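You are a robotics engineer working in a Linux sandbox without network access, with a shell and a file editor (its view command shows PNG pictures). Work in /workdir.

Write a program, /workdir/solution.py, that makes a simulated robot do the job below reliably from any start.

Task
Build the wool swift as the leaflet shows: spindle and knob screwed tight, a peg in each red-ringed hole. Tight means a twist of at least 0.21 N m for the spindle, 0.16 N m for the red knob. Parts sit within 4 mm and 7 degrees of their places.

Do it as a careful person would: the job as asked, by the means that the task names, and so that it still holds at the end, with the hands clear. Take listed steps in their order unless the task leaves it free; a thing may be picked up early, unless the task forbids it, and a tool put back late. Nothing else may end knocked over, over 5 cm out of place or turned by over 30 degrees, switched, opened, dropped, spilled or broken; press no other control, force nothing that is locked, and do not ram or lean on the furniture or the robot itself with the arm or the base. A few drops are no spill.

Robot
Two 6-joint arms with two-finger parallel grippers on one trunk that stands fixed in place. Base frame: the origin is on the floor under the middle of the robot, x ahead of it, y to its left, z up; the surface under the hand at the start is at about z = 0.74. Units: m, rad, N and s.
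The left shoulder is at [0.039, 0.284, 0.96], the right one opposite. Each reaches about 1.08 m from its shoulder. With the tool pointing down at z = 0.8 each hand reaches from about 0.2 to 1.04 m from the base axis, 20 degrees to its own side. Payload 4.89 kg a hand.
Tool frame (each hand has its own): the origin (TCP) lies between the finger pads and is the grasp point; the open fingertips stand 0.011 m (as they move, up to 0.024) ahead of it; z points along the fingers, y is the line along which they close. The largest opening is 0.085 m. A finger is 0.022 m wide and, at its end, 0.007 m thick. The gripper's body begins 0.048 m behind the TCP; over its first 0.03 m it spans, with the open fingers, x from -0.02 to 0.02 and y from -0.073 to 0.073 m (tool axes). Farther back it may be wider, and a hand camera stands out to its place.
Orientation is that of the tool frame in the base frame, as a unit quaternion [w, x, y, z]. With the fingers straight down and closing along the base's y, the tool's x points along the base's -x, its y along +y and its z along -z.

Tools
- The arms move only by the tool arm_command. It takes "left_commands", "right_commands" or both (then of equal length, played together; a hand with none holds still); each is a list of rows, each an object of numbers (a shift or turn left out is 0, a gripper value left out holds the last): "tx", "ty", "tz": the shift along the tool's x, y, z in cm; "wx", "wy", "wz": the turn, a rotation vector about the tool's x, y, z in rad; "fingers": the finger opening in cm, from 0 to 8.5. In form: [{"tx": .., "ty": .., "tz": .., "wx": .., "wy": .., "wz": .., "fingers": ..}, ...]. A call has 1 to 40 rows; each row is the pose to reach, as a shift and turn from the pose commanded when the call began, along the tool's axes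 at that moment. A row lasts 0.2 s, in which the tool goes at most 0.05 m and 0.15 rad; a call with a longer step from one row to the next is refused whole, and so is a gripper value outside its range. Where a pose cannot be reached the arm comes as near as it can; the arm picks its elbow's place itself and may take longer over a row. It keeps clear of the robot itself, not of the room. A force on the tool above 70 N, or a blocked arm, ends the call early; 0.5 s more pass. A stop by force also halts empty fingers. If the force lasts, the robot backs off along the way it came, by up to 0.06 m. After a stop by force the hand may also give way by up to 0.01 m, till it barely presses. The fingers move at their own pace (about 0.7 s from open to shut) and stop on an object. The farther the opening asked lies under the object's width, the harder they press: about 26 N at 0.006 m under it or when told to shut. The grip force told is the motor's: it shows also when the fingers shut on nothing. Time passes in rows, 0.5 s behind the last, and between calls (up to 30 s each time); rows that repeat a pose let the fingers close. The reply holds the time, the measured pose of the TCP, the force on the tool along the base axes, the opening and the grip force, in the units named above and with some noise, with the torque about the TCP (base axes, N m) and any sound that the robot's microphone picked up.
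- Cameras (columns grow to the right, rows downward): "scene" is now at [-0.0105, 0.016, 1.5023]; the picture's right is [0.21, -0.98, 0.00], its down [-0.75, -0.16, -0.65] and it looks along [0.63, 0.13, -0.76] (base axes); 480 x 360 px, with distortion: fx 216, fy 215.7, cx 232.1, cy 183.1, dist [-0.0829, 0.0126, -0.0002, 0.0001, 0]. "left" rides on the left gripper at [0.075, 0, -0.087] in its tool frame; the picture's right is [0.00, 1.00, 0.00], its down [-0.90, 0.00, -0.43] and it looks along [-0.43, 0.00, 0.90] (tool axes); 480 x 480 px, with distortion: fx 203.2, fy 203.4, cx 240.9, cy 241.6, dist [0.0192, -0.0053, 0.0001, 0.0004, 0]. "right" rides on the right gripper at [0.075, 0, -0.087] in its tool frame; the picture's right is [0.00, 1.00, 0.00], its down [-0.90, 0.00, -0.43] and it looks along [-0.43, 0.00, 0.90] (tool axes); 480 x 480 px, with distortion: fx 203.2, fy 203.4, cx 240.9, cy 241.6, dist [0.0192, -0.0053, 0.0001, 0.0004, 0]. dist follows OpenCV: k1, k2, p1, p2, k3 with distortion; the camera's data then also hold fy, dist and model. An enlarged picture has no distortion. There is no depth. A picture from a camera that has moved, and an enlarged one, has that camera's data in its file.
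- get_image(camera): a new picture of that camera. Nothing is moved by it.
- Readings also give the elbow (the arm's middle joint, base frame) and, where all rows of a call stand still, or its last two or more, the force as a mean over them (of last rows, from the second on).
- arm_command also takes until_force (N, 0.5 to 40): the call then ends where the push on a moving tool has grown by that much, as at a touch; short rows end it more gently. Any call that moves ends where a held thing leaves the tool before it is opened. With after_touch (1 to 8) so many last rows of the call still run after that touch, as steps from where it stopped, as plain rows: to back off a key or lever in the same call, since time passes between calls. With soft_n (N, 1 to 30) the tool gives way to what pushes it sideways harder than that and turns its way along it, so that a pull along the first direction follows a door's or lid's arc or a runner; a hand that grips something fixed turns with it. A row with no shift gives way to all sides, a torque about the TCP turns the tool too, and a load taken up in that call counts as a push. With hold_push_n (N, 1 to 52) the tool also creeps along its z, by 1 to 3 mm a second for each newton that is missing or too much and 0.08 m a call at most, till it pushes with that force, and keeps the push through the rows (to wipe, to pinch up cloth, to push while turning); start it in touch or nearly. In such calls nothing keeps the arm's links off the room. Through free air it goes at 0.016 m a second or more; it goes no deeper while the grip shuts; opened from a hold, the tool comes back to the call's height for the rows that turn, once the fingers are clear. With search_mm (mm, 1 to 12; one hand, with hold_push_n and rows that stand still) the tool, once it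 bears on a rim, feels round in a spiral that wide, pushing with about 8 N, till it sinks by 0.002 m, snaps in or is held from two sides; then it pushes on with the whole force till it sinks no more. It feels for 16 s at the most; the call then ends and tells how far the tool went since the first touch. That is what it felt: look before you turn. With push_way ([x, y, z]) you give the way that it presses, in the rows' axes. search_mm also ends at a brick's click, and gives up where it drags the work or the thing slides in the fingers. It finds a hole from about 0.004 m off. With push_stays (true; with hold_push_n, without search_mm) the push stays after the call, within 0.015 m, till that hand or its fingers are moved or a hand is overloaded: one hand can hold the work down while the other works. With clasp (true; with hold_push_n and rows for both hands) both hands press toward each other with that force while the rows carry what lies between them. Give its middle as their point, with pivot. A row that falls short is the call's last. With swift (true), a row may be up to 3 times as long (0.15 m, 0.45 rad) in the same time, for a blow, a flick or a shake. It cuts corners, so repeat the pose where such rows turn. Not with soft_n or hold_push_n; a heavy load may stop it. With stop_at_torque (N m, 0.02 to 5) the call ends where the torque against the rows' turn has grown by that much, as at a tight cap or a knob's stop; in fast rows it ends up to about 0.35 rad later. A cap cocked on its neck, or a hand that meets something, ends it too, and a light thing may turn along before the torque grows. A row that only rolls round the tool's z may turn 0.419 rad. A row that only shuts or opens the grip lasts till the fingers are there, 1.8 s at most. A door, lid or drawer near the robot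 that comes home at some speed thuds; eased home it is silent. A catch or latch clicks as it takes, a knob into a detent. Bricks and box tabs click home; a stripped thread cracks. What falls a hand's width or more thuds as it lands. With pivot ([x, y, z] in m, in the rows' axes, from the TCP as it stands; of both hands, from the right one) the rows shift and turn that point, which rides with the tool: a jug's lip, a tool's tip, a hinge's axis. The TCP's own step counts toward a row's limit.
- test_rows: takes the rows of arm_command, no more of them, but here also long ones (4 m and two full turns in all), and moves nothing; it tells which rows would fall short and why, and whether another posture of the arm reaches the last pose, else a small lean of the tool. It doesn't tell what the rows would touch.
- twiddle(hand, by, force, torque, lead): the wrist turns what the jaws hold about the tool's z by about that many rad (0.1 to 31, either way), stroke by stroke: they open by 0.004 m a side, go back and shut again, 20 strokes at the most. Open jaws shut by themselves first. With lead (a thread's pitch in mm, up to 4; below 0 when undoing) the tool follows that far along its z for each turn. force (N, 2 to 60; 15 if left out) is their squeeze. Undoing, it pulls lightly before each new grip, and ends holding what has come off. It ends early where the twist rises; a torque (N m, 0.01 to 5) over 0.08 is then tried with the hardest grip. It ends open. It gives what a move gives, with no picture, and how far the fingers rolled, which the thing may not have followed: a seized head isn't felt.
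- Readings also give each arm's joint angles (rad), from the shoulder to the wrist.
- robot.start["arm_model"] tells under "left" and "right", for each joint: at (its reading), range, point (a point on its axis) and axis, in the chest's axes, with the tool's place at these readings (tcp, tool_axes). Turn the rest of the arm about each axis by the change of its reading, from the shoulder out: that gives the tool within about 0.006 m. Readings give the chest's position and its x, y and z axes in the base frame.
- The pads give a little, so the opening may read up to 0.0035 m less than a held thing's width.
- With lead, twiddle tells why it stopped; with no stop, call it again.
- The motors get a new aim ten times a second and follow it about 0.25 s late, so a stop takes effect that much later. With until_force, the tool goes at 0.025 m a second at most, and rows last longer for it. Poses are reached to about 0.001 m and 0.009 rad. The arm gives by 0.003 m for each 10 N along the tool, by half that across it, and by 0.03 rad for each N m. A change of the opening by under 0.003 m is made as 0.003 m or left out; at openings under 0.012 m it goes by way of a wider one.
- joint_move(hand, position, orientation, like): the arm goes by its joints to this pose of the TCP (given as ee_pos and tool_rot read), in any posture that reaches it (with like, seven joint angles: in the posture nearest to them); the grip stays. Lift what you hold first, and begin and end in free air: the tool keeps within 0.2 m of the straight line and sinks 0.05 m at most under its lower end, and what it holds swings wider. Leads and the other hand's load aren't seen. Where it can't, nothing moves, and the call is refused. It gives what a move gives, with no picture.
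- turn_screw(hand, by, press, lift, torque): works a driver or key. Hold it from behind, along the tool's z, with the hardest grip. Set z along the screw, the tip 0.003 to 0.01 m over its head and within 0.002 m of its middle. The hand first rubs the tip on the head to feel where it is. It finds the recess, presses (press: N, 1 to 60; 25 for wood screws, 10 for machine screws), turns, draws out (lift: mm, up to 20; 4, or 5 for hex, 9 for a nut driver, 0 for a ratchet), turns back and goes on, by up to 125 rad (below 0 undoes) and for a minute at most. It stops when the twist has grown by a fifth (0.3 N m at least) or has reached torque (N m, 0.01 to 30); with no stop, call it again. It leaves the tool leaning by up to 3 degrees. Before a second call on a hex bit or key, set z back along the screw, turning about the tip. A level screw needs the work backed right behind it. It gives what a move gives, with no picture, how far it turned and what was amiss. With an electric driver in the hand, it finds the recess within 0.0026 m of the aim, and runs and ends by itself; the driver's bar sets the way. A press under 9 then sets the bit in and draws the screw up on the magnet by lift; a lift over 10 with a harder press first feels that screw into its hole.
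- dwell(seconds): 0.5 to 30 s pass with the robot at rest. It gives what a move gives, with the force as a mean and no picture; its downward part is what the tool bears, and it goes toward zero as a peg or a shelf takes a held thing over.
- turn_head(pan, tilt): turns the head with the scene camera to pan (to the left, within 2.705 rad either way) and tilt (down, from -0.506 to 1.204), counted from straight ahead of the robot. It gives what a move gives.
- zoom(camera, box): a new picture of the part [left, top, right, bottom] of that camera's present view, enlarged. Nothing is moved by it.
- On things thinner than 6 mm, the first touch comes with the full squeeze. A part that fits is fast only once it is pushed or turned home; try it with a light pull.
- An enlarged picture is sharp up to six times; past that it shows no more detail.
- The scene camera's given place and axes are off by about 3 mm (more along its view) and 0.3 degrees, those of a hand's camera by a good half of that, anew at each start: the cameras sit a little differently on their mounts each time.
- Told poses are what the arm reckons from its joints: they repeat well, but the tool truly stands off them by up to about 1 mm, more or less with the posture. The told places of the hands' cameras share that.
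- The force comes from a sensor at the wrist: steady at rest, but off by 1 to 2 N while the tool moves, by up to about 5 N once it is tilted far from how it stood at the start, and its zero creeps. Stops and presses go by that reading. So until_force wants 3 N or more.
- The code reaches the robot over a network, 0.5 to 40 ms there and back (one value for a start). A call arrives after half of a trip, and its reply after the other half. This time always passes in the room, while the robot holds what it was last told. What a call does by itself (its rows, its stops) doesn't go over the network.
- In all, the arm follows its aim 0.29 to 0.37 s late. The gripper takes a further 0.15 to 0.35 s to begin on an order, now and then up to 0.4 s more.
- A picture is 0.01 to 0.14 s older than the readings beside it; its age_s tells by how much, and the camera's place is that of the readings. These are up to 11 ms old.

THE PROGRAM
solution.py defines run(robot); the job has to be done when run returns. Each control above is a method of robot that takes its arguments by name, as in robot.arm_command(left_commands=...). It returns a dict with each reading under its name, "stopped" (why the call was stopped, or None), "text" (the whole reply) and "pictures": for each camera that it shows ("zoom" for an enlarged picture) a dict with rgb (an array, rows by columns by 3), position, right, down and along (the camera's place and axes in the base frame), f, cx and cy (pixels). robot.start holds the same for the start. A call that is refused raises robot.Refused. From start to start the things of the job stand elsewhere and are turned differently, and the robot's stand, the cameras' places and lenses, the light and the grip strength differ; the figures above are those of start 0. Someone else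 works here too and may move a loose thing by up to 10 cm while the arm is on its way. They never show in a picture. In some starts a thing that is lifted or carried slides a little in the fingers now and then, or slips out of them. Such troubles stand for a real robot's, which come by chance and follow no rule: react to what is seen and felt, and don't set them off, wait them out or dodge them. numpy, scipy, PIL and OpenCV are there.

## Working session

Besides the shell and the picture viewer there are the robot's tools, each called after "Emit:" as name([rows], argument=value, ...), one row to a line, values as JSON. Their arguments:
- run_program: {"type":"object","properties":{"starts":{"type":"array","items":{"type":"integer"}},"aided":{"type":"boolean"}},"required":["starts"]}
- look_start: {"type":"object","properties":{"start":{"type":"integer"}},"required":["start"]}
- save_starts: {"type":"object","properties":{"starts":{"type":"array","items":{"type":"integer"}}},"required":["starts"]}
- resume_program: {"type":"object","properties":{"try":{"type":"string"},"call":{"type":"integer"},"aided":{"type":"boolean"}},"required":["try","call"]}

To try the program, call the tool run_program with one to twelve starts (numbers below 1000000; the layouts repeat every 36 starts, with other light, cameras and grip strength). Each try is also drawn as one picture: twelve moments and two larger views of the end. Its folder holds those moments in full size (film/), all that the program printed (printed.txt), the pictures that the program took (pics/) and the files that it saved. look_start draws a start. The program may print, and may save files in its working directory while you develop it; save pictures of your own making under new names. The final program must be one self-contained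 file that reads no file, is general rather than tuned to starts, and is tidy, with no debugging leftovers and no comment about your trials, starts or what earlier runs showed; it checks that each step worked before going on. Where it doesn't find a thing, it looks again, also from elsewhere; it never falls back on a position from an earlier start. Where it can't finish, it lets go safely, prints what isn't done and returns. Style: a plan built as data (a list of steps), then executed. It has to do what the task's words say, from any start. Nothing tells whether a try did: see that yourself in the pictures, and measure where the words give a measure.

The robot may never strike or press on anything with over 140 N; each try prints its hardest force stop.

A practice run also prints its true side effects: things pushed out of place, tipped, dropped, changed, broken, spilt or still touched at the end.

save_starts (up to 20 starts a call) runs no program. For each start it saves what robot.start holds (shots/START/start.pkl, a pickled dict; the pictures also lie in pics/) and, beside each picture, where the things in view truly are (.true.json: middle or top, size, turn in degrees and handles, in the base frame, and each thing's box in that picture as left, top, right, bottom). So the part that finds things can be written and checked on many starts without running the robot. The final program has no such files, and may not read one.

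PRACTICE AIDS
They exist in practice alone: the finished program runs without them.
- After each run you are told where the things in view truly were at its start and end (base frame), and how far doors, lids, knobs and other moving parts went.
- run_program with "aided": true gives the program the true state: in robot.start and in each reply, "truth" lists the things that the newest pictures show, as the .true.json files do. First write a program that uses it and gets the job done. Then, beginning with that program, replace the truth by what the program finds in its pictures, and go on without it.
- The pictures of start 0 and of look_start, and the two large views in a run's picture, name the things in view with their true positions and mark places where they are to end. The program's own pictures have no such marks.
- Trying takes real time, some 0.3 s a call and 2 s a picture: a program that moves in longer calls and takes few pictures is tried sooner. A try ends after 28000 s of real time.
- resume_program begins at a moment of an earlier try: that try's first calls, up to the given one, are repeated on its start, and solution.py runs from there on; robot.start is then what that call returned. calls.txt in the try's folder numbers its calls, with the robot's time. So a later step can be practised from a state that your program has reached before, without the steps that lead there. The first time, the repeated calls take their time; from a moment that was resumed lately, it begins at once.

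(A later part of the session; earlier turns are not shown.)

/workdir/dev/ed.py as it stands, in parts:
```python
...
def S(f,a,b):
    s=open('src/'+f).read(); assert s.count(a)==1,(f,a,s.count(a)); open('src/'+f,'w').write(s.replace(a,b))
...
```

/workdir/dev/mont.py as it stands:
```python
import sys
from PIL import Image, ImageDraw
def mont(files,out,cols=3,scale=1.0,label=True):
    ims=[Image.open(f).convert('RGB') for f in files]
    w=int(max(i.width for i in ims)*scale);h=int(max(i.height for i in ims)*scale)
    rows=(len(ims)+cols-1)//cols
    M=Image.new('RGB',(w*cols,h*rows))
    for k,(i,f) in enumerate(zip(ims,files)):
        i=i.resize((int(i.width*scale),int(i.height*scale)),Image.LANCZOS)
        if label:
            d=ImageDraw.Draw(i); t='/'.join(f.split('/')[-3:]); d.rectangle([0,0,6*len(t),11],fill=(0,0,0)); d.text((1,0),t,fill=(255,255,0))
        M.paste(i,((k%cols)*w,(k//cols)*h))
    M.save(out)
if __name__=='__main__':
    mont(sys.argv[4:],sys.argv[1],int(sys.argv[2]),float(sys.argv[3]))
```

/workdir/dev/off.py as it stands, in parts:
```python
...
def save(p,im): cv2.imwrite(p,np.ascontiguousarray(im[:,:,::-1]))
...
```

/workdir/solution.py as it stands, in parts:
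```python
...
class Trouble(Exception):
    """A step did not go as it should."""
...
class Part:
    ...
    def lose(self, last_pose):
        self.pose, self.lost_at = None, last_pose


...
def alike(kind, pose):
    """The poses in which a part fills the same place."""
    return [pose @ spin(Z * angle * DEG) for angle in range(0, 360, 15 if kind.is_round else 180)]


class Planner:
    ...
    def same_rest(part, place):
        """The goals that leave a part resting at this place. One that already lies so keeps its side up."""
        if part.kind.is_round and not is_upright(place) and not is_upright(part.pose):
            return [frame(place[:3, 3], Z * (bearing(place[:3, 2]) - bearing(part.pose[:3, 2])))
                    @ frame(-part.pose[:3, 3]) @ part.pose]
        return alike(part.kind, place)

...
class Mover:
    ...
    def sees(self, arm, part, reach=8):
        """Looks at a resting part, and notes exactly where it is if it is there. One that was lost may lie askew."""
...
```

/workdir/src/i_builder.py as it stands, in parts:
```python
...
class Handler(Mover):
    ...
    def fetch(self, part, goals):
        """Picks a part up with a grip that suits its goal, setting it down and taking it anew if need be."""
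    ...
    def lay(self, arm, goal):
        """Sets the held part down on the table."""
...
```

View /tmp/m.png

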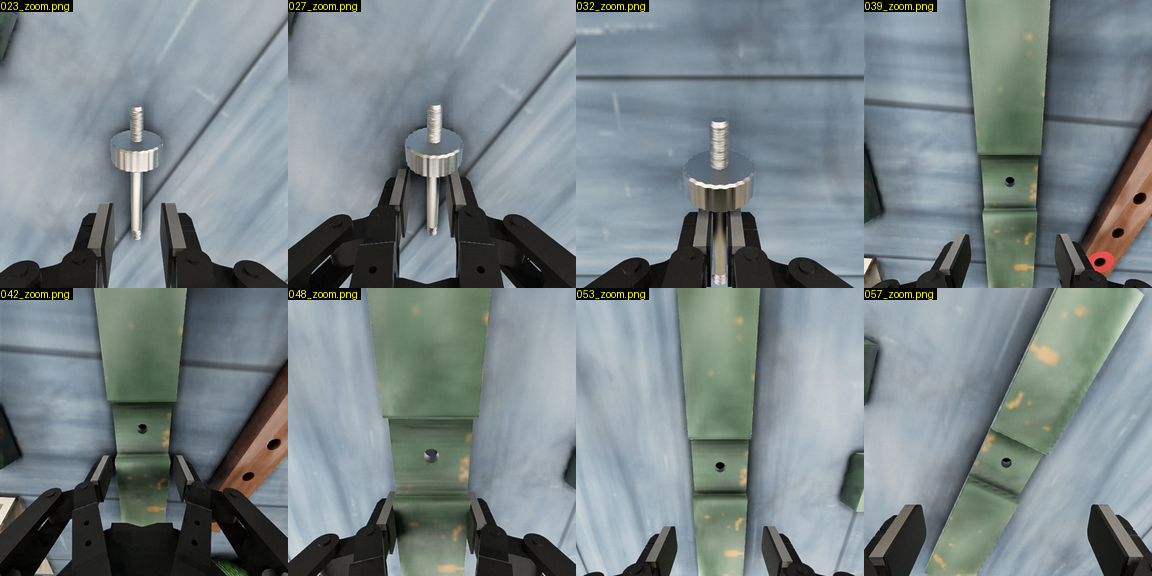

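```bash
cd /workdir && cat > /tmp/e.py <<'EOF'
exec(open('/workdir/dev/ed.py').read())
S('i_builder.py','''        move = self.fetch(part, lambda: [goal for pose in best for goal in self.planner.same_rest(part, pose)])
        self.lay(move.arm, move.goal)
''','''        self.relocate(part, lambda: [goal for pose in best for goal in self.planner.same_rest(part, pose)])
''')
S('i_builder.py','''        move = self.fetch(part, lambda: alike(part.kind, site))
        self.lay(move.arm, move.goal)
        if not self.sees(move.arm, part):
            raise Trouble(f"the {name} does not lie where it was put")
        part.built = True
''','''        self.relocate(part, lambda: alike(part.kind, site))
        part.built = True
''')
S('i_builder.py','''    def let_go(self, arm):
''','''    def relocate(self, part, goals):
        """Takes a part to another place on the table, and checks that it lies there."""
        move = self.fetch(part, goals)
        self.lay(move.arm, move.goal)
        if not self.sees(move.arm, part):
            part.lose(part.pose)
            raise Trouble(f"the {part.name} does not lie where it was put")

    def let_go(self, arm):
''')
EOF
python3 /tmp/e.py && cat src/*.py > solution.py && python3 dev/lint.py | grep -v "unused local"; cp solution.py dev/solution_v7.py; diff dev/solution_v6.py solution.py; grep -n "def make_room" -A22 solution.py
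```

```text
unknown attributes ['Refused', 'start', 'x']
long lines 0 of 2244
1921a1922,1929
>     def relocate(self, part, goals):
>         """Takes a part to another place on the table, and checks that it lies there."""
>         move = self.fetch(part, goals)
>         self.lay(move.arm, move.goal)
>         if not self.sees(move.arm, part):
>             part.lose(part.pose)
>             raise Trouble(f"the {part.name} does not lie where it was put")
> 
2111,2112c2119
<         move = self.fetch(part, lambda: [goal for pose in best for goal in self.planner.same_rest(part, pose)])
<         self.lay(move.arm, move.goal)
---
>         self.relocate(part, lambda: [goal for pose in best for goal in self.planner.same_rest(part, pose)])
2119,2122c2126
<         move = self.fetch(part, lambda: alike(part.kind, site))
<         self.lay(move.arm, move.goal)
<         if not self.sees(move.arm, part):
<             raise Trouble(f"the {name} does not lie where it was put")
---
>         self.relocate(part, lambda: alike(part.kind, site))
2111:    def make_room(self, name):
2112-        """Lays a part aside if it takes the only good room for the swift."""
2113-        part = self.bench[name]
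2114-        cost, site = self.bench.choose_site(*self.arms, part)
2115-        if site is None or (part.pose is not None and self.bench.choose_site(*self.arms)[0] < cost + 2.5):
2116-            return
2117-        places = self.bench.free_places(part, site, part.kind.rests, [drum(140, -13, 13).moved(site)])
2118-        best = [pose for _, pose in sorted(places, key=lambda place: place[0])[:40]]
2119-        self.relocate(part, lambda: [goal for pose in best for goal in self.planner.same_rest(part, pose)])
2120-
2121-    def found(self, name):
2122-        """Lays the first part at a site with room for the whole swift."""
2123-        part, site = self.bench[name], self.bench.choose_site(*self.arms)[1]
2124-        if site is None:
2125-            raise Trouble("there is no room on the table to build the swift")
2126-        self.relocate(part, lambda: alike(part.kind, site))
2127-        part.built = True
2128-
2129-    def calibrate(self, name):
2130-        """Finds how each hand's camera sits, from views of one part with the wrist rolled differently."""
2131-        part = self.bench[name]
2132-        for arm in sorted(self.arms, key=lambda each: gap(each.pose, part.pose)):
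2133-            above = arm.overhead(part.pose[:3, 3] + Z * 0.085)
```

Emit:
run_program(starts=[328,228,229,230,231,232,233,234,235,236,237,238])

```text
start 328: the program ran to its end; ended at 1227 s after 423 calls; force stops 0; side effects: none; picture: runs/066_start328/film.png
truly, at the start (base frame, m): lower foot middle [0.877, 0.241, 0.753], turned 4.0 degrees; upper foot middle [0.79, 0.097, 0.753], turned -180.0 degrees; wooden spacer middle [0.605, -0.204, 0.775], turned -96.0 degrees; bearing ring middle [0.581, -0.139, 0.768], turned -96.0 degrees; dark arm middle [0.804, 0.368, 0.749], turned -12.0 degrees; pale arm middle [0.755, 0.572, 0.749], turned -17.0 degrees; brass collar middle [0.525, -0.196, 0.768], turned -96.0 degrees; peg middle [0.79, -0.161, 0.798], turned -96.0 degrees; peg middle [0.784, -0.22, 0.798], turned -96.0 degrees; peg middle [0.736, -0.155, 0.798], turned -96.0 degrees; peg middle [0.73, -0.215, 0.798], turned -96.0 degrees; spindle middle [0.552, 0.122, 0.753], turned 122.0 degrees; red knob middle [0.669, -0.214, 0.776], turned -96.0 degrees; parts board middle [0.653, -0.177, 0.752], turned -96.0 degrees
truly, at the end (base frame, m): lower foot middle [0.468, 0.097, 0.753], turned -81.0 degrees; upper foot middle [0.468, 0.097, 0.753], turned -171.0 degrees; wooden spacer middle [0.469, 0.097, 0.791], turned -78.0 degrees; bearing ring middle [0.468, 0.097, 0.806], turned -74.0 degrees; dark arm middle [0.468, 0.097, 0.82], turned -36.0 degrees; pale arm middle [0.468, 0.097, 0.82], turned 54.0 degrees; brass collar middle [0.468, 0.097, 0.833], turned -49.0 degrees; peg middle [0.38, -0.025, 0.863], turned -81.0 degrees; peg middle [0.556, 0.218, 0.863], turned -67.0 degrees; peg middle [0.346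, 0.184, 0.863], turned -50.0 degrees; peg middle [0.59, 0.009, 0.863], turned -66.0 degrees; spindle middle [0.468, 0.097, 0.798], turned 155.0 degrees; red knob middle [0.468, 0.097, 0.852], turned -97.0 degrees; lavender basket middle [0.67, -0.795, 0.775], turned -90.0 degrees; sieve plate middle [0.61, -0.88, 0.752], turned -90.0 degrees
Done: find the parts.
Done: make room for the swift.
Trouble: the left arm was stopped on its way: stopped in row 7 (left hand): the held thing left the tool; the commanded pose is now the measured one.
Looking for the lower foot.
Done: lay the lower foot, notch up.
Trouble: too few good pictures to check the camera's mount.
Done: check the cameras.
Done: lay the upper foot across it.
Done: stand the spindle in the feet.
Done: screw the spindle tight.
Done: slide on the wooden spacer.
Done: slide on the bearing ring.
Done: slide on the dark arm, notch up.
Done: lay the pale arm across it.
Done: slide on the brass collar.
Done: set the red knob on the spindle.
Done: keep the arms off the feet's ends.
Done: screw the knob tight.
Done: set the arms between the feet.
Done: put in peg 1.
Done: put in peg 2.
Done: put in peg 3.
Done: put in peg 4.
Done: check the arms' angle.
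Done: move the hands clear.

start 228: the program ran to its end; ended at 1362 s after 491 calls; force stops 0; side effects: none; picture: runs/066_start228/film.png
truly, at the start (base frame, m): lower foot middle [0.836, 0.371, 0.753], turned 178.0 degrees; upper foot middle [0.772, 0.112, 0.753], turned 170.0 degrees; wooden spacer middle [0.681, -0.104, 0.775], turned -75.0 degrees; bearing ring middle [0.636, -0.051, 0.768], turned -75.0 degrees; dark arm middle [0.929, 0.545, 0.749], turned 179.0 degrees; pale arm middle [0.838, 0.659, 0.749], turned 4.0 degrees; brass collar middle [0.604, -0.124, 0.768], turned -75.0 degrees; peg middle [0.84, 0.002, 0.798], turned -75.0 degrees; peg middle [0.855, -0.056, 0.798], turned -75.0 degrees; peg middle [0.786, -0.012, 0.798], turned -75.0 degrees; peg middle [0.802, -0.07, 0.798], turned -75.0 degrees; spindle middle [0.933, 0.269, 0.753], turned -130.0 degrees; red knob middle [0.745, -0.09, 0.776], turned -75.0 degrees; parts board middle [0.717, -0.061, 0.752], turned -75.0 degrees
truly, at the end (base frame, m): lower foot middle [0.543, 0.152, 0.753], turned -136.0 degrees; upper foot middle [0.544, 0.153, 0.753], turned 134.0 degrees; wooden spacer middle [0.543, 0.152, 0.791], turned -71.0 degrees; bearing ring middle [0.543, 0.153, 0.806], turned -69.0 degrees; dark arm middle [0.543, 0.152, 0.82], turned -91.0 degrees; pale arm middle [0.543, 0.153, 0.82], turned -1.0 degrees; brass collar middle [0.543, 0.153, 0.833], turned -63.0 degrees; peg middle [0.393, 0.156, 0.863], turned -76.0 degrees; peg middle [0.693, 0.149, 0.863], turned -69.0 degrees; peg middle [0.546, 0.302, 0.863], turned -61.0 degrees; peg middle [0.54, 0.003, 0.863], turned -74.0 degrees; spindle middle [0.543, 0.152, 0.798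], turned 122.0 degrees; red knob middle [0.543, 0.152, 0.852], turned -123.0 degrees
Done: find the parts.
Done: make room for the swift.
Done: lay the lower foot, notch up.
Done: check the cameras.
Done: lay the upper foot across it.
Done: stand the spindle in the feet.
Done: screw the spindle tight.
Done: slide on the wooden spacer.
Done: slide on the bearing ring.
Done: slide on the dark arm, notch up.
Trouble: the left arm was stopped on its way: stopped in row 6 (left hand): the held thing left the tool; the commanded pose is now the measured one.
Looking for the pale arm.
Trouble: the left arm was stopped on its way: stopped in row 15 (left hand): the held thing left the tool; the commanded pose is now the measured one.
Looking for the pale arm.
Trouble: no clear way for the left arm.
Done: lay the pale arm across it.
Done: slide on the brass collar.
Trouble: the knob is not seen where it was expected.
Looking for the knob.
Done: set the red knob on the spindle.
Done: keep the arms off the feet's ends.
Done: screw the knob tight.
Done: set the arms between the feet.
Done: put in peg 1.
Done: put in peg 2.
Done: put in peg 3.
Done: put in peg 4.
Done: check the arms' angle.
Done: move the hands clear.

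start 229: the program ran to its end; ended at 1158 s after 373 calls; force stops 0; side effects: none; picture: runs/066_start229/film.png
truly, at the start (base frame, m): lower foot middle [0.786, 0.278, 0.753], turned 151.0 degrees; upper foot middle [0.691, 0.044, 0.753], turned -8.0 degrees; wooden spacer middle [0.657, -0.129, 0.775], turned -95.0 degrees; bearing ring middle [0.633, -0.065, 0.768], turned -95.0 degrees; dark arm middle [0.64, 0.54, 0.749], turned -178.0 degrees; pale arm middle [0.747, 0.452, 0.749], turned 176.0 degrees; brass collar middle [0.578, -0.122, 0.768], turned -95.0 degrees; peg middle [0.842, -0.084, 0.798], turned -95.0 degrees; peg middle [0.837, -0.144, 0.798], turned -95.0 degrees; peg middle [0.788, -0.079, 0.798], turned -95.0 degrees; peg middle [0.782, -0.139, 0.798], turned -95.0 degrees; spindle middle [0.569, 0.202, 0.753], turned -54.0 degrees; red knob middle [0.722, -0.138, 0.776], turned -95.0 degrees; parts board middle [0.705, -0.102, 0.752], turned -95.0 degrees
truly, at the end (base frame, m): lower foot middle [0.45, 0.092, 0.753], turned -136.0 degrees; upper foot middle [0.45, 0.092, 0.753], turned -46.0 degrees; wooden spacer middle [0.45, 0.092, 0.791], turned -86.0 degrees; bearing ring middle [0.45, 0.092, 0.806], turned -97.0 degrees; dark arm middle [0.45, 0.092, 0.82], turned 89.0 degrees; pale arm middle [0.45, 0.092, 0.82], turned 179.0 degrees; brass collar middle [0.45, 0.092, 0.833], turned -76.0 degrees; peg middle [0.3, 0.093, 0.863], turned -61.0 degrees; peg middle [0.6, 0.09, 0.863], turned -76.0 degrees; peg middle [0.453, 0.242, 0.863], turned -76.0 degrees; peg middle [0.448, -0.058, 0.863], turned -62.0 degrees; spindle middle [0.45, 0.092, 0.798], turned 143.0 degrees; red knob middle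 [0.45, 0.092, 0.852], turned -87.0 degrees; sieve plate middle [0.61, -0.78, 0.752], turned -90.0 degrees; lavender basket middle [0.67, -0.695, 0.775], turned -90.0 degrees; spirit burner middle [0.615, -0.865, 0.762], turned -90.0 degrees
Done: find the parts.
Done: make room for the swift.
Done: lay the lower foot, notch up.
Done: check the cameras.
Done: lay the upper foot across it.
Done: stand the spindle in the feet.
Done: screw the spindle tight.
Done: slide on the wooden spacer.
Done: slide on the bearing ring.
Trouble: the left arm was stopped on its way: stopped in row 5 (left hand): the held thing left the tool; the commanded pose is now the measured one.
Looking for the dark arm.
Done: slide on the dark arm, notch up.
Done: lay the pale arm across it.
Done: slide on the brass collar.
Done: set the red knob on the spindle.
Done: keep the arms off the feet's ends.
Done: screw the knob tight.
Done: set the arms between the feet.
Done: put in peg 1.
Done: put in peg 2.
Done: put in peg 3.
Done: put in peg 4.
Done: check the arms' angle.
Done: move the hands clear.

start 230: the program ran to its end; ended at 1168 s after 362 calls; force stops 0; side effects: none; picture: runs/066_start230/film.png
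truly, at the start (base frame, m): lower foot middle [0.717, 0.261, 0.753], turned 166.0 degrees; upper foot middle [0.648, 0.108, 0.753], turned -172.0 degrees; wooden spacer middle [0.672, -0.23, 0.775], turned -83.0 degrees; bearing ring middle [0.635, -0.172, 0.768], turned -83.0 degrees; dark arm middle [0.746, 0.629, 0.749], turned -159.0 degrees; pale arm middle [0.781, 0.368, 0.749], turned -5.0 degrees; brass collar middle [0.593, -0.239, 0.768], turned -83.0 degrees; peg middle [0.844, -0.147, 0.798], turned -83.0 degrees; peg middle [0.851, -0.207, 0.798], turned -83.0 degrees; peg middle [0.789, -0.153, 0.798], turned -83.0 degrees; peg middle [0.796, -0.213, 0.798], turned -83.0 degrees; spindle middle [0.425, -0.016, 0.753], turned 94.0 degrees; red knob middle [0.737, -0.225, 0.776], turned -83.0 degrees; parts board middle [0.713, -0.193, 0.752], turned -83.0 degrees; leaflet middle [1.005, -0.084, 0.873], turned -88.0 degrees
truly, at the end (base frame, m): lower foot middle [0.483, 0.168, 0.753], turned -166.0 degrees; upper foot middle [0.483, 0.168, 0.753], turned 105.0 degrees; bearing ring middle [0.483, 0.168, 0.806], turned -70.0 degrees; dark arm middle [0.483, 0.168, 0.82], turned -122.0 degrees; pale arm middle [0.483, 0.168, 0.82], turned -32.0 degrees; brass collar middle [0.483, 0.168, 0.833], turned -47.0 degrees; peg middle [0.357, 0.249, 0.864], turned -48.0 degrees; peg middle [0.61, 0.087, 0.863], turned -63.0 degrees; peg middle [0.564, 0.294, 0.863], turned -48.0 degrees; peg middle [0.403, 0.041, 0.863], turned -47.0 degrees; red knob middle [0.483, 0.168, 0.852], turned -106.0 degrees; lavender basket middle [0.62, -0.795, 0.775], turned -90.0 degrees; sieve plate middle [0.56, -0.88, 0.752], turned -90.0 degrees; onion dome middle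 [0.715, -0.795, 0.775], turned -90.0 degrees
Done: find the parts.
Done: make room for the swift.
Done: lay the lower foot, notch up.
Done: check the cameras.
Done: lay the upper foot across it.
Done: stand the spindle in the feet.
Done: screw the spindle tight.
Done: slide on the wooden spacer.
Done: slide on the bearing ring.
Done: slide on the dark arm, notch up.
Done: lay the pale arm across it.
Done: slide on the brass collar.
Done: set the red knob on the spindle.
Done: keep the arms off the feet's ends.
Done: screw the knob tight.
Done: set the arms between the feet.
Done: put in peg 1.
Done: put in peg 2.
Done: put in peg 3.
Done: put in peg 4.
Done: check the arms' angle.
Done: move the hands clear.

start 231: the program ran to its end; ended at 1170 s after 391 calls; force stops 0; side effects: none; picture: runs/066_start231/film.png
truly, at the start (base frame, m): lower foot middle [0.864, 0.263, 0.753], turned 139.0 degrees; upper foot middle [0.652, 0.064, 0.753], turned 155.0 degrees; wooden spacer middle [0.716, -0.145, 0.775], turned -90.0 degrees; bearing ring middle [0.686, -0.083, 0.768], turned -90.0 degrees; dark arm middle [0.859, 0.479, 0.749], turned 1.0 degrees; pale arm middle [0.831, 0.628, 0.749], turned -16.0 degrees; brass collar middle [0.636, -0.145, 0.768], turned -90.0 degrees; peg middle [0.896, -0.083, 0.798], turned -90.0 degrees; peg middle [0.896, -0.143, 0.798], turned -90.0 degrees; peg middle [0.841, -0.083, 0.798], turned -90.0 degrees; peg middle [0.841, -0.143, 0.798], turned -90.0 degrees; spindle middle [0.827, -0.246, 0.753], turned -36.0 degrees; red knob middle [0.781, -0.148, 0.776], turned -90.0 degrees; parts board middle [0.761, -0.113, 0.752], turned -90.0 degrees
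truly, at the end (base frame, m): lower foot middle [0.49, 0.152, 0.753], turned 45.0 degrees; upper foot middle [0.491, 0.152, 0.753], turned 135.0 degrees; wooden spacer middle [0.49, 0.152, 0.791], turned -70.0 degrees; bearing ring middle [0.49, 0.152, 0.806], turned -95.0 degrees; dark arm middle [0.49, 0.152, 0.82], turned -90.0 degrees; pale arm middle [0.49, 0.152, 0.82], turned 0.0 degrees; brass collar middle [0.49, 0.152, 0.833], turned -45.0 degrees; peg middle [0.64, 0.152, 0.863], turned -74.0 degrees; peg middle [0.34, 0.152, 0.863], turned -60.0 degrees; peg middle [0.491, 0.002, 0.863], turned -76.0 degrees; peg middle [0.49, 0.302, 0.863], turned -61.0 degrees; spindle middle [0.49, 0.152, 0.798], turned 163.0 degrees; red knob middle [0.49, 0.152, 0.852], turned -66.0 degrees; sieve plate middle [0.66, -0.83, 0.752], turned -90.0 degrees; lavender basket middle [0.72, -0.745, 0.775], turned -90.0 degrees
Done: find the parts.
Done: make room for the swift.
Done: lay the lower foot, notch up.
Done: check the cameras.
Done: lay the upper foot across it.
Done: stand the spindle in the feet.
Done: screw the spindle tight.
Done: slide on the wooden spacer.
Done: slide on the bearing ring.
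Done: slide on the dark arm, notch up.
Trouble: the left arm was stopped on its way: stopped in row 6 (left hand): the held thing left the tool; the commanded pose is now the measured one.
Looking for the pale arm.
Done: lay the pale arm across it.
Done: slide on the brass collar.
Done: set the red knob on the spindle.
Done: keep the arms off the feet's ends.
Done: screw the knob tight.
Done: set the arms between the feet.
Done: put in peg 1.
Done: put in peg 2.
Done: put in peg 3.
Done: put in peg 4.
Done: check the arms' angle.
Done: move the hands clear.

start 232: the program ran to its end; ended at 1296 s after 397 calls; force stops 0; side effects: none; picture: runs/066_start232/film.png
truly, at the start (base frame, m): lower foot middle [0.85, 0.0, 0.753], turned -85.0 degrees; upper foot middle [0.516, 0.034, 0.753], turned 6.0 degrees; wooden spacer middle [0.714, -0.315, 0.775], turned -79.0 degrees; bearing ring middle [0.673, -0.26, 0.768], turned -79.0 degrees; dark arm middle [0.686, 0.355, 0.749], turned 11.0 degrees; pale arm middle [0.727, 0.52, 0.749], turned -2.0 degrees; brass collar middle [0.636, -0.33, 0.768], turned -79.0 degrees; peg middle [0.88, -0.221, 0.798], turned -79.0 degrees; peg middle [0.891, -0.28, 0.798], turned -79.0 degrees; peg middle [0.826, -0.231, 0.798], turned -79.0 degrees; peg middle [0.837, -0.29, 0.798], turned -79.0 degrees; spindle middle [0.927, -0.099, 0.753], turned -127.0 degrees; red knob middle [0.779, -0.306, 0.776], turned -79.0 degrees; parts board middle [0.753, -0.275, 0.752], turned -79.0 degrees
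truly, at the end (base frame, m): lower foot middle [0.53, 0.109, 0.753], turned -1.0 degrees; upper foot middle [0.53, 0.109, 0.753], turned 90.0 degrees; wooden spacer middle [0.53, 0.109, 0.791], turned -114.0 degrees; bearing ring middle [0.53, 0.109, 0.806], turned -87.0 degrees; dark arm middle [0.529, 0.109, 0.82], turned 44.0 degrees; pale arm middle [0.529, 0.109, 0.82], turned -45.0 degrees; brass collar middle [0.53, 0.109, 0.833], turned -46.0 degrees; peg middle [0.424, 0.215, 0.863], turned -45.0 degrees; peg middle [0.635, 0.003, 0.863], turned -75.0 degrees; peg middle [0.637, 0.214, 0.863], turned -61.0 degrees; peg middle [0.422, 0.004, 0.863], turned -45.0 degrees; spindle middle [0.53, 0.109, 0.798], turned 109.0 degrees; red knob middle [0.53, 0.109, 0.852], turned -109.0 degrees; lavender basket middle [0.67, -0.845, 0.775], turned -90.0 degrees
Done: find the parts.
Done: make room for the swift.
Done: lay the lower foot, notch up.
Done: check the cameras.
Done: lay the upper foot across it.
Looking for the spindle.
Trouble: the spindle is not seen where it was expected.
Trouble: the spindle is not seen where it was expected.
Trouble: the spindle is not seen where it was expected.
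Trouble: the spindle is not seen where it was expected.
Trouble: the spindle is not seen where it was expected.
Trouble: the spindle is not seen where it was expected.
Done: stand the spindle in the feet.
Done: screw the spindle tight.
Done: slide on the wooden spacer.
Done: slide on the bearing ring.
Done: slide on the dark arm, notch up.
Done: lay the pale arm across it.
Done: slide on the brass collar.
Done: set the red knob on the spindle.
Done: keep the arms off the feet's ends.
Done: screw the knob tight.
Done: set the arms between the feet.
Done: put in peg 1.
Done: put in peg 2.
Done: put in peg 3.
Done: put in peg 4.
Done: check the arms' angle.
Done: move the hands clear.

start 233: the program ran to its end; ended at 1344 s after 420 calls; force stops 0; side effects: none; picture: runs/066_start233/film.png
truly, at the start (base frame, m): lower foot middle [0.92, 0.222, 0.753], turned 3.0 degrees; upper foot middle [0.562, 0.197, 0.753], turned -116.0 degrees; wooden spacer middle [0.594, -0.138, 0.775], turned -85.0 degrees; bearing ring middle [0.559, -0.079, 0.768], turned -85.0 degrees; dark arm middle [0.666, 0.419, 0.749], turned 0.0 degrees; pale arm middle [0.734, 0.618, 0.749], turned -6.0 degrees; brass collar middle [0.514, -0.144, 0.768], turned -85.0 degrees; peg middle [0.768, -0.061, 0.798], turned -85.0 degrees; peg middle [0.773, -0.121, 0.798], turned -85.0 degrees; peg middle [0.713, -0.066, 0.798], turned -85.0 degrees; peg middle [0.718, -0.126, 0.798], turned -85.0 degrees; spindle middle [0.629, -0.3, 0.753], turned 24.0 degrees; red knob middle [0.659, -0.136, 0.776], turned -85.0 degrees; parts board middle [0.636, -0.102, 0.752], turned -85.0 degrees
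truly, at the end (base frame, m): lower foot middle [0.461, 0.193, 0.753], turned -107.0 degrees; upper foot middle [0.461, 0.194, 0.753], turned 163.0 degrees; wooden spacer middle [0.461, 0.193, 0.791], turned -58.0 degrees; bearing ring middle [0.461, 0.194, 0.806], turned -67.0 degrees; dark arm middle [0.46, 0.193, 0.82], turned -62.0 degrees; pale arm middle [0.461, 0.193, 0.82], turned 28.0 degrees; brass collar middle [0.461, 0.193, 0.833], turned -61.0 degrees; peg middle [0.328, 0.123, 0.863], turned -91.0 degrees; peg middle [0.593, 0.264, 0.863], turned -46.0 degrees; peg middle [0.39, 0.326, 0.863], turned -61.0 degrees; peg middle [0.531, 0.061, 0.863], turned -47.0 degrees; red knob middle [0.461, 0.193, 0.852], turned -73.0 degrees; lavender basket middle [0.67, -0.745, 0.775], turned -90.0 degrees; sieve plate middle [0.61, -0.83, 0.752], turned -90.0 degrees
Done: find the parts.
Done: make room for the swift.
Looking for the lower foot.
Trouble: the lower foot is not seen where it was expected.
Trouble: the lower foot is not seen where it was expected.
Trouble: the lower foot is not seen where it was expected.
Trouble: the lower foot is not seen where it was expected.
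Trouble: the lower foot is not seen where it was expected.
Trouble: the lower foot is not seen where it was expected.
Trouble: the lower foot is not seen where it was expected.
Trouble: the lower foot was not found.
Looking for the lower foot.
Done: lay the lower foot, notch up.
Done: check the cameras.
Done: lay the upper foot across it.
Done: stand the spindle in the feet.
Done: screw the spindle tight.
Done: slide on the wooden spacer.
Done: slide on the bearing ring.
Done: slide on the dark arm, notch up.
Done: lay the pale arm across it.
Done: slide on the brass collar.
Done: set the red knob on the spindle.
Done: keep the arms off the feet's ends.
Done: screw the knob tight.
Done: set the arms between the feet.
Done: put in peg 1.
Done: put in peg 2.
Done: put in peg 3.
Done: put in peg 4.
Done: check the arms' angle.
Done: move the hands clear.

start 234: the program ran to its end; ended at 1110 s after 382 calls; force stops 0; side effects: none; picture: runs/066_start234/film.png
truly, at the start (base frame, m): lower foot middle [0.784, 0.024, 0.753], turned -94.0 degrees; upper foot middle [0.49, 0.1, 0.753], turned 58.0 degrees; wooden spacer middle [0.588, -0.313, 0.775], turned -98.0 degrees; bearing ring middle [0.567, -0.247, 0.768], turned -98.0 degrees; dark arm middle [0.726, 0.304, 0.749], turned 0.0 degrees; pale arm middle [0.611, 0.499, 0.749], turned -25.0 degrees; brass collar middle [0.508, -0.301, 0.768], turned -98.0 degrees; peg middle [0.775, -0.277, 0.798], turned -98.0 degrees; peg middle [0.766, -0.336, 0.798], turned -98.0 degrees; peg middle [0.72, -0.269, 0.798], turned -98.0 degrees; peg middle [0.712, -0.328, 0.798], turned -98.0 degrees; spindle middle [0.665, -0.074, 0.753], turned 3.0 degrees; red knob middle [0.652, -0.325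, 0.776], turned -98.0 degrees; parts board middle [0.637, -0.287, 0.752], turned -98.0 degrees
truly, at the end (base frame, m): lower foot middle [0.581, 0.069, 0.753], turned 60.0 degrees; upper foot middle [0.581, 0.069, 0.753], turned -30.0 degrees; wooden spacer middle [0.58, 0.069, 0.791], turned -70.0 degrees; bearing ring middle [0.58, 0.069, 0.806], turned -79.0 degrees; dark arm middle [0.581, 0.069, 0.82], turned -75.0 degrees; pale arm middle [0.581, 0.069, 0.82], turned 15.0 degrees; brass collar middle [0.581, 0.069, 0.833], turned -58.0 degrees; peg middle [0.436, 0.03, 0.863], turned -75.0 degrees; peg middle [0.725, 0.107, 0.863], turned -76.0 degrees; peg middle [0.543, 0.214, 0.863], turned -76.0 degrees; peg middle [0.618, -0.077, 0.863], turned -78.0 degrees; spindle middle [0.581, 0.069, 0.798], turned -130.0 degrees; red knob middle [0.581, 0.069, 0.852], turned -71.0 degrees; lavender basket middle [0.62, -0.895, 0.775], turned -90.0 degrees
Done: find the parts.
Done: make room for the swift.
Done: lay the lower foot, notch up.
Done: check the cameras.
Done: lay the upper foot across it.
Done: stand the spindle in the feet.
Done: screw the spindle tight.
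Done: slide on the wooden spacer.
Done: slide on the bearing ring.
Done: slide on the dark arm, notch up.
Done: lay the pale arm across it.
Done: slide on the brass collar.
Done: set the red knob on the spindle.
Done: keep the arms off the feet's ends.
Done: screw the knob tight.
Done: set the arms between the feet.
Done: put in peg 1.
Done: put in peg 2.
Done: put in peg 3.
Done: put in peg 4.
Done: check the arms' angle.
Done: move the hands clear.

start 235: the program ran to its end; ended at 1236 s after 444 calls; force stops 0; side effects: none; picture: runs/066_start235/film.png
truly, at the start (base frame, m): lower foot middle [0.629, 0.184, 0.753], turned 51.0 degrees; upper foot middle [0.711, -0.01, 0.753], turned -1.0 degrees; wooden spacer middle [0.606, -0.158, 0.775], turned -94.0 degrees; bearing ring middle [0.58, -0.094, 0.768], turned -94.0 degrees; dark arm middle [0.664, 0.586, 0.749], turned -25.0 degrees; pale arm middle [0.775, 0.363, 0.749], turned -175.0 degrees; brass collar middle [0.526, -0.153, 0.768], turned -94.0 degrees; peg middle [0.789, -0.108, 0.798], turned -94.0 degrees; peg middle [0.786, -0.168, 0.798], turned -94.0 degrees; peg middle [0.735, -0.104, 0.798], turned -94.0 degrees; peg middle [0.731, -0.164, 0.798], turned -94.0 degrees; spindle middle [0.841, 0.127, 0.753], turned 100.0 degrees; red knob middle [0.671, -0.165, 0.776], turned -94.0 degrees; parts board middle [0.653, -0.129, 0.752], turned -94.0 degrees; leaflet middle [1.011, -0.072, 0.873], turned -93.0 degrees
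truly, at the end (base frame, m): lower foot middle [0.523, 0.131, 0.753], turned 0.0 degrees; upper foot middle [0.523, 0.131, 0.753], turned -90.0 degrees; wooden spacer middle [0.523, 0.132, 0.791], turned -101.0 degrees; bearing ring middle [0.523, 0.131, 0.806], turned -86.0 degrees; dark arm middle [0.523, 0.131, 0.82], turned 45.0 degrees; pale arm middle [0.523, 0.131, 0.82], turned 135.0 degrees; brass collar middle [0.523, 0.132, 0.833], turned -69.0 degrees; peg middle [0.629, 0.025, 0.863], turned -75.0 degrees; peg middle [0.418, 0.238, 0.863], turned -60.0 degrees; peg middle [0.417, 0.026, 0.863], turned -76.0 degrees; peg middle [0.63, 0.237, 0.863], turned -60.0 degrees; spindle middle [0.523, 0.131, 0.798], turned 160.0 degrees; red knob middle [0.523, 0.131, 0.852], turned -103.0 degrees; lavender basket middle [0.62, -0.745, 0.775], turned -90.0 degrees; sieve plate middle [0.56, -0.83, 0.752], turned -90.0 degrees; onion dome middle [0.715, -0.745, 0.775], turned -90.0 degrees
Done: find the parts.
Done: make room for the swift.
Done: lay the lower foot, notch up.
Done: check the cameras.
Done: lay the upper foot across it.
Done: stand the spindle in the feet.
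Done: screw the spindle tight.
Done: slide on the wooden spacer.
Done: slide on the bearing ring.
Done: slide on the dark arm, notch up.
Done: lay the pale arm across it.
Trouble: the collar is not seen where it was expected.
Looking for the collar.
Done: slide on the brass collar.
Done: set the red knob on the spindle.
Done: keep the arms off the feet's ends.
Done: screw the knob tight.
Done: set the arms between the feet.
Done: put in peg 1.
Done: put in peg 2.
Done: put in peg 3.
Done: put in peg 4.
Done: check the arms' angle.
Done: move the hands clear.

start 236: the program ran to its end; ended at 1119 s after 338 calls; force stops 0; side effects: none; picture: runs/066_start236/film.png
truly, at the start (base frame, m): lower foot middle [0.609, 0.365, 0.753], turned -117.0 degrees; upper foot middle [0.481, 0.072, 0.753], turned 29.0 degrees; wooden spacer middle [0.627, -0.18, 0.775], turned -92.0 degrees; bearing ring middle [0.599, -0.116, 0.768], turned -92.0 degrees; dark arm middle [0.832, 0.302, 0.749], turned -90.0 degrees; pale arm middle [0.685, 0.634, 0.749], turned 7.0 degrees; brass collar middle [0.547, -0.176, 0.768], turned -92.0 degrees; peg middle [0.809, -0.125, 0.798], turned -92.0 degrees; peg middle [0.807, -0.185, 0.798], turned -92.0 degrees; peg middle [0.754, -0.123, 0.798], turned -92.0 degrees; peg middle [0.752, -0.183, 0.798], turned -92.0 degrees; spindle middle [0.711, 0.122, 0.753], turned 174.0 degrees; red knob middle [0.691, -0.185, 0.776], turned -92.0 degrees; parts board middle [0.673, -0.149, 0.752], turned -92.0 degrees
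truly, at the end (base frame, m): lower foot middle [0.462, 0.17, 0.753], turned -150.0 degrees; upper foot middle [0.462, 0.17, 0.753], turned -60.0 degrees; bearing ring middle [0.462, 0.17, 0.806], turned -83.0 degrees; dark arm middle [0.462, 0.17, 0.82], turned 75.0 degrees; pale arm middle [0.462, 0.17, 0.82], turned -15.0 degrees; brass collar middle [0.462, 0.17, 0.833], turned -43.0 degrees; peg middle [0.607, 0.131, 0.863], turned -75.0 degrees; peg middle [0.317, 0.208, 0.863], turned -45.0 degrees; peg middle [0.422, 0.025, 0.863], turned -76.0 degrees; peg middle [0.502, 0.314, 0.863], turned -47.0 degrees; spindle middle [0.462, 0.17, 0.798], turned -145.0 degrees; red knob middle [0.462, 0.17, 0.852], turned -71.0 degrees; lavender basket middle [0.62, -0.745, 0.775], turned -90.0 degrees; sieve plate middle [0.56, -0.83, 0.752], turned -90.0 degrees; onion dome middle [0.715, -0.745, 0.775], turned -90.0 degrees; spirit burner middle [0.565, -0.915, 0.762], turned -90.0 degrees
Done: find the parts.
Done: make room for the swift.
Done: lay the lower foot, notch up.
Done: check the cameras.
Done: lay the upper foot across it.
Done: stand the spindle in the feet.
Done: screw the spindle tight.
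Done: slide on the wooden spacer.
Done: slide on the bearing ring.
Done: slide on the dark arm, notch up.
Done: lay the pale arm across it.
Done: slide on the brass collar.
Done: set the red knob on the spindle.
Done: keep the arms off the feet's ends.
Done: screw the knob tight.
Done: set the arms between the feet.
Done: put in peg 1.
Done: put in peg 2.
Done: put in peg 3.
Done: put in peg 4.
Done: check the arms' angle.
Done: move the hands clear.

start 237: the program ran to its end; ended at 1149 s after 364 calls; force stops 0; side effects: none; picture: runs/066_start237/film.png
truly, at the start (base frame, m): lower foot middle [0.826, 0.21, 0.753], turned 161.0 degrees; upper foot middle [0.782, 0.0, 0.753], turned 8.0 degrees; wooden spacer middle [0.751, -0.192, 0.775], turned -109.0 degrees; bearing ring middle [0.742, -0.124, 0.768], turned -109.0 degrees; dark arm middle [0.868, 0.469, 0.749], turned 147.0 degrees; pale arm middle [0.691, 0.645, 0.749], turned 175.0 degrees; brass collar middle [0.675, -0.167, 0.768], turned -109.0 degrees; peg middle [0.941, -0.191, 0.798], turned -109.0 degrees; peg middle [0.922, -0.248, 0.798], turned -109.0 degrees; peg middle [0.889, -0.174, 0.798], turned -109.0 degrees; peg middle [0.87, -0.23, 0.798], turned -109.0 degrees; spindle middle [0.612, 0.19, 0.752], turned 61.0 degrees; red knob middle [0.811, -0.216, 0.776], turned -109.0 degrees; parts board middle [0.804, -0.176, 0.752], turned -109.0 degrees
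truly, at the end (base frame, m): lower foot middle [0.55, 0.07, 0.753], turned -152.0 degrees; upper foot middle [0.55, 0.07, 0.753], turned -61.0 degrees; wooden spacer middle [0.551, 0.069, 0.791], turned -126.0 degrees; bearing ring middle [0.551, 0.069, 0.806], turned -119.0 degrees; dark arm middle [0.551, 0.07, 0.82], turned 75.0 degrees; pale arm middle [0.551, 0.07, 0.82], turned 165.0 degrees; brass collar middle [0.551, 0.07, 0.833], turned -75.0 degrees; peg middle [0.406, 0.11, 0.863], turned -75.0 degrees; peg middle [0.695, 0.03, 0.863], turned -107.0 degrees; peg middle [0.59, 0.214, 0.863], turned -75.0 degrees; peg middle [0.51, -0.075, 0.863], turned -84.0 degrees; spindle middle [0.55, 0.07, 0.798], turned 100.0 degrees; red knob middle [0.55, 0.07, 0.852], turned -125.0 degrees
Done: find the parts.
Done: make room for the swift.
Done: lay the lower foot, notch up.
Done: check the cameras.
Done: lay the upper foot across it.
Done: stand the spindle in the feet.
Done: screw the spindle tight.
Done: slide on the wooden spacer.
Done: slide on the bearing ring.
Done: slide on the dark arm, notch up.
Trouble: the left arm was stopped on its way: stopped in row 10 (left hand): the held thing left the tool; the commanded pose is now the measured one.
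Looking for the pale arm.
Done: lay the pale arm across it.
Done: slide on the brass collar.
Done: set the red knob on the spindle.
Done: keep the arms off the feet's ends.
Done: screw the knob tight.
Done: set the arms between the feet.
Done: put in peg 1.
Done: put in peg 2.
Done: put in peg 3.
Done: put in peg 4.
Done: check the arms' angle.
Done: move the hands clear.

start 238: the program ran to its end; ended at 1231 s after 402 calls; force stops 0; side effects: none; picture: runs/066_start238/film.png
truly, at the start (base frame, m): lower foot middle [0.907, 0.356, 0.753], turned 125.0 degrees; upper foot middle [0.768, 0.169, 0.753], turned 87.0 degrees; wooden spacer middle [0.76, -0.162, 0.775], turned -90.0 degrees; bearing ring middle [0.73, -0.1, 0.768], turned -90.0 degrees; dark arm middle [0.81, 0.532, 0.749], turned 0.0 degrees; pale arm middle [0.809, 0.653, 0.749], turned -164.0 degrees; brass collar middle [0.68, -0.162, 0.768], turned -90.0 degrees; peg middle [0.94, -0.1, 0.798], turned -90.0 degrees; peg middle [0.94, -0.16, 0.798], turned -90.0 degrees; peg middle [0.885, -0.1, 0.798], turned -90.0 degrees; peg middle [0.885, -0.16, 0.798], turned -90.0 degrees; spindle middle [0.662, -0.245, 0.753], turned -99.0 degrees; red knob middle [0.825, -0.165, 0.776], turned -90.0 degrees; parts board middle [0.805, -0.13, 0.752], turned -90.0 degrees
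truly, at the end (base frame, m): lower foot middle [0.536, 0.096, 0.753], turned -136.0 degrees; upper foot middle [0.536, 0.096, 0.753], turned -45.0 degrees; wooden spacer middle [0.536, 0.096, 0.791], turned -112.0 degrees; bearing ring middle [0.536, 0.095, 0.806], turned -92.0 degrees; dark arm middle [0.536, 0.095, 0.82], turned -90.0 degrees; pale arm middle [0.536, 0.095, 0.82], turned 180.0 degrees; brass collar middle [0.536, 0.096, 0.833], turned -61.0 degrees; peg middle [0.386, 0.096, 0.863], turned -57.0 degrees; peg middle [0.686, 0.094, 0.863], turned -75.0 degrees; peg middle [0.537, 0.245, 0.863], turned -60.0 degrees; peg middle [0.534, -0.055, 0.863], turned -61.0 degrees; spindle middle [0.536, 0.096, 0.798], turned 56.0 degrees; red knob middle [0.536, 0.096, 0.852], turned -25.0 degrees; sieve plate middle [0.66, -0.83, 0.752], turned -90.0 degrees; lavender basket middle [0.72, -0.745, 0.775], turned -90.0 degrees
Done: find the parts.
Done: make room for the swift.
Done: lay the lower foot, notch up.
Done: check the cameras.
Done: lay the upper foot across it.
Done: stand the spindle in the feet.
Done: screw the spindle tight.
Done: slide on the wooden spacer.
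Done: slide on the bearing ring.
Done: slide on the dark arm, notch up.
Trouble: the left arm was stopped on its way: stopped in row 12 (left hand): the held thing left the tool; the commanded pose is now the measured one.
Looking for the pale arm.
Done: lay the pale arm across it.
Done: slide on the brass collar.
Trouble: the knob is not seen where it was expected.
Looking for the knob.
Done: set the red knob on the spindle.
Done: keep the arms off the feet's ends.
Done: screw the knob tight.
Done: set the arms between the feet.
Done: put in peg 1.
Done: put in peg 2.
Done: put in peg 3.
Done: put in peg 4.
Done: check the arms' angle.
Done: move the hands clear.
```

```bash
cd /workdir && cat > dev/ends2.py <<'EOF'
import sys,glob
from PIL import Image,ImageDraw
ims=[]
for d in sorted(glob.glob(f'/workdir/runs/{sys.argv[2]}_start*')):
    im=Image.open(sorted(glob.glob(d+'/film/*.png'))[-1]).convert('RGB'); w,h=im.size
    im=im.crop((int(w*0.27),int(h*0.2),int(w*0.8),int(h*0.8))); im=im.resize((360,int(360*im.height/im.width)),Image.LANCZOS)
    ImageDraw.Draw(im).text((4,4),d.split('_')[-1],fill=(255,0,0)); ims.append(im)
M=Image.new('RGB',(360*4,ims[0].height*((len(ims)+3)//4)))
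for k,i in enumerate(ims): M.paste(i,((k%4)*360,(k//4)*i.height))
M.save(sys.argv[1])
EOF
python3 dev/ends2.py /tmp/m.png 066; cd runs/066_start233/pics && python3 /workdir/dev/mont.py /tmp/n.png 6 0.48 $(ls *_zoom.png | sed -n 9,32p)
```

```text
(no output)
```

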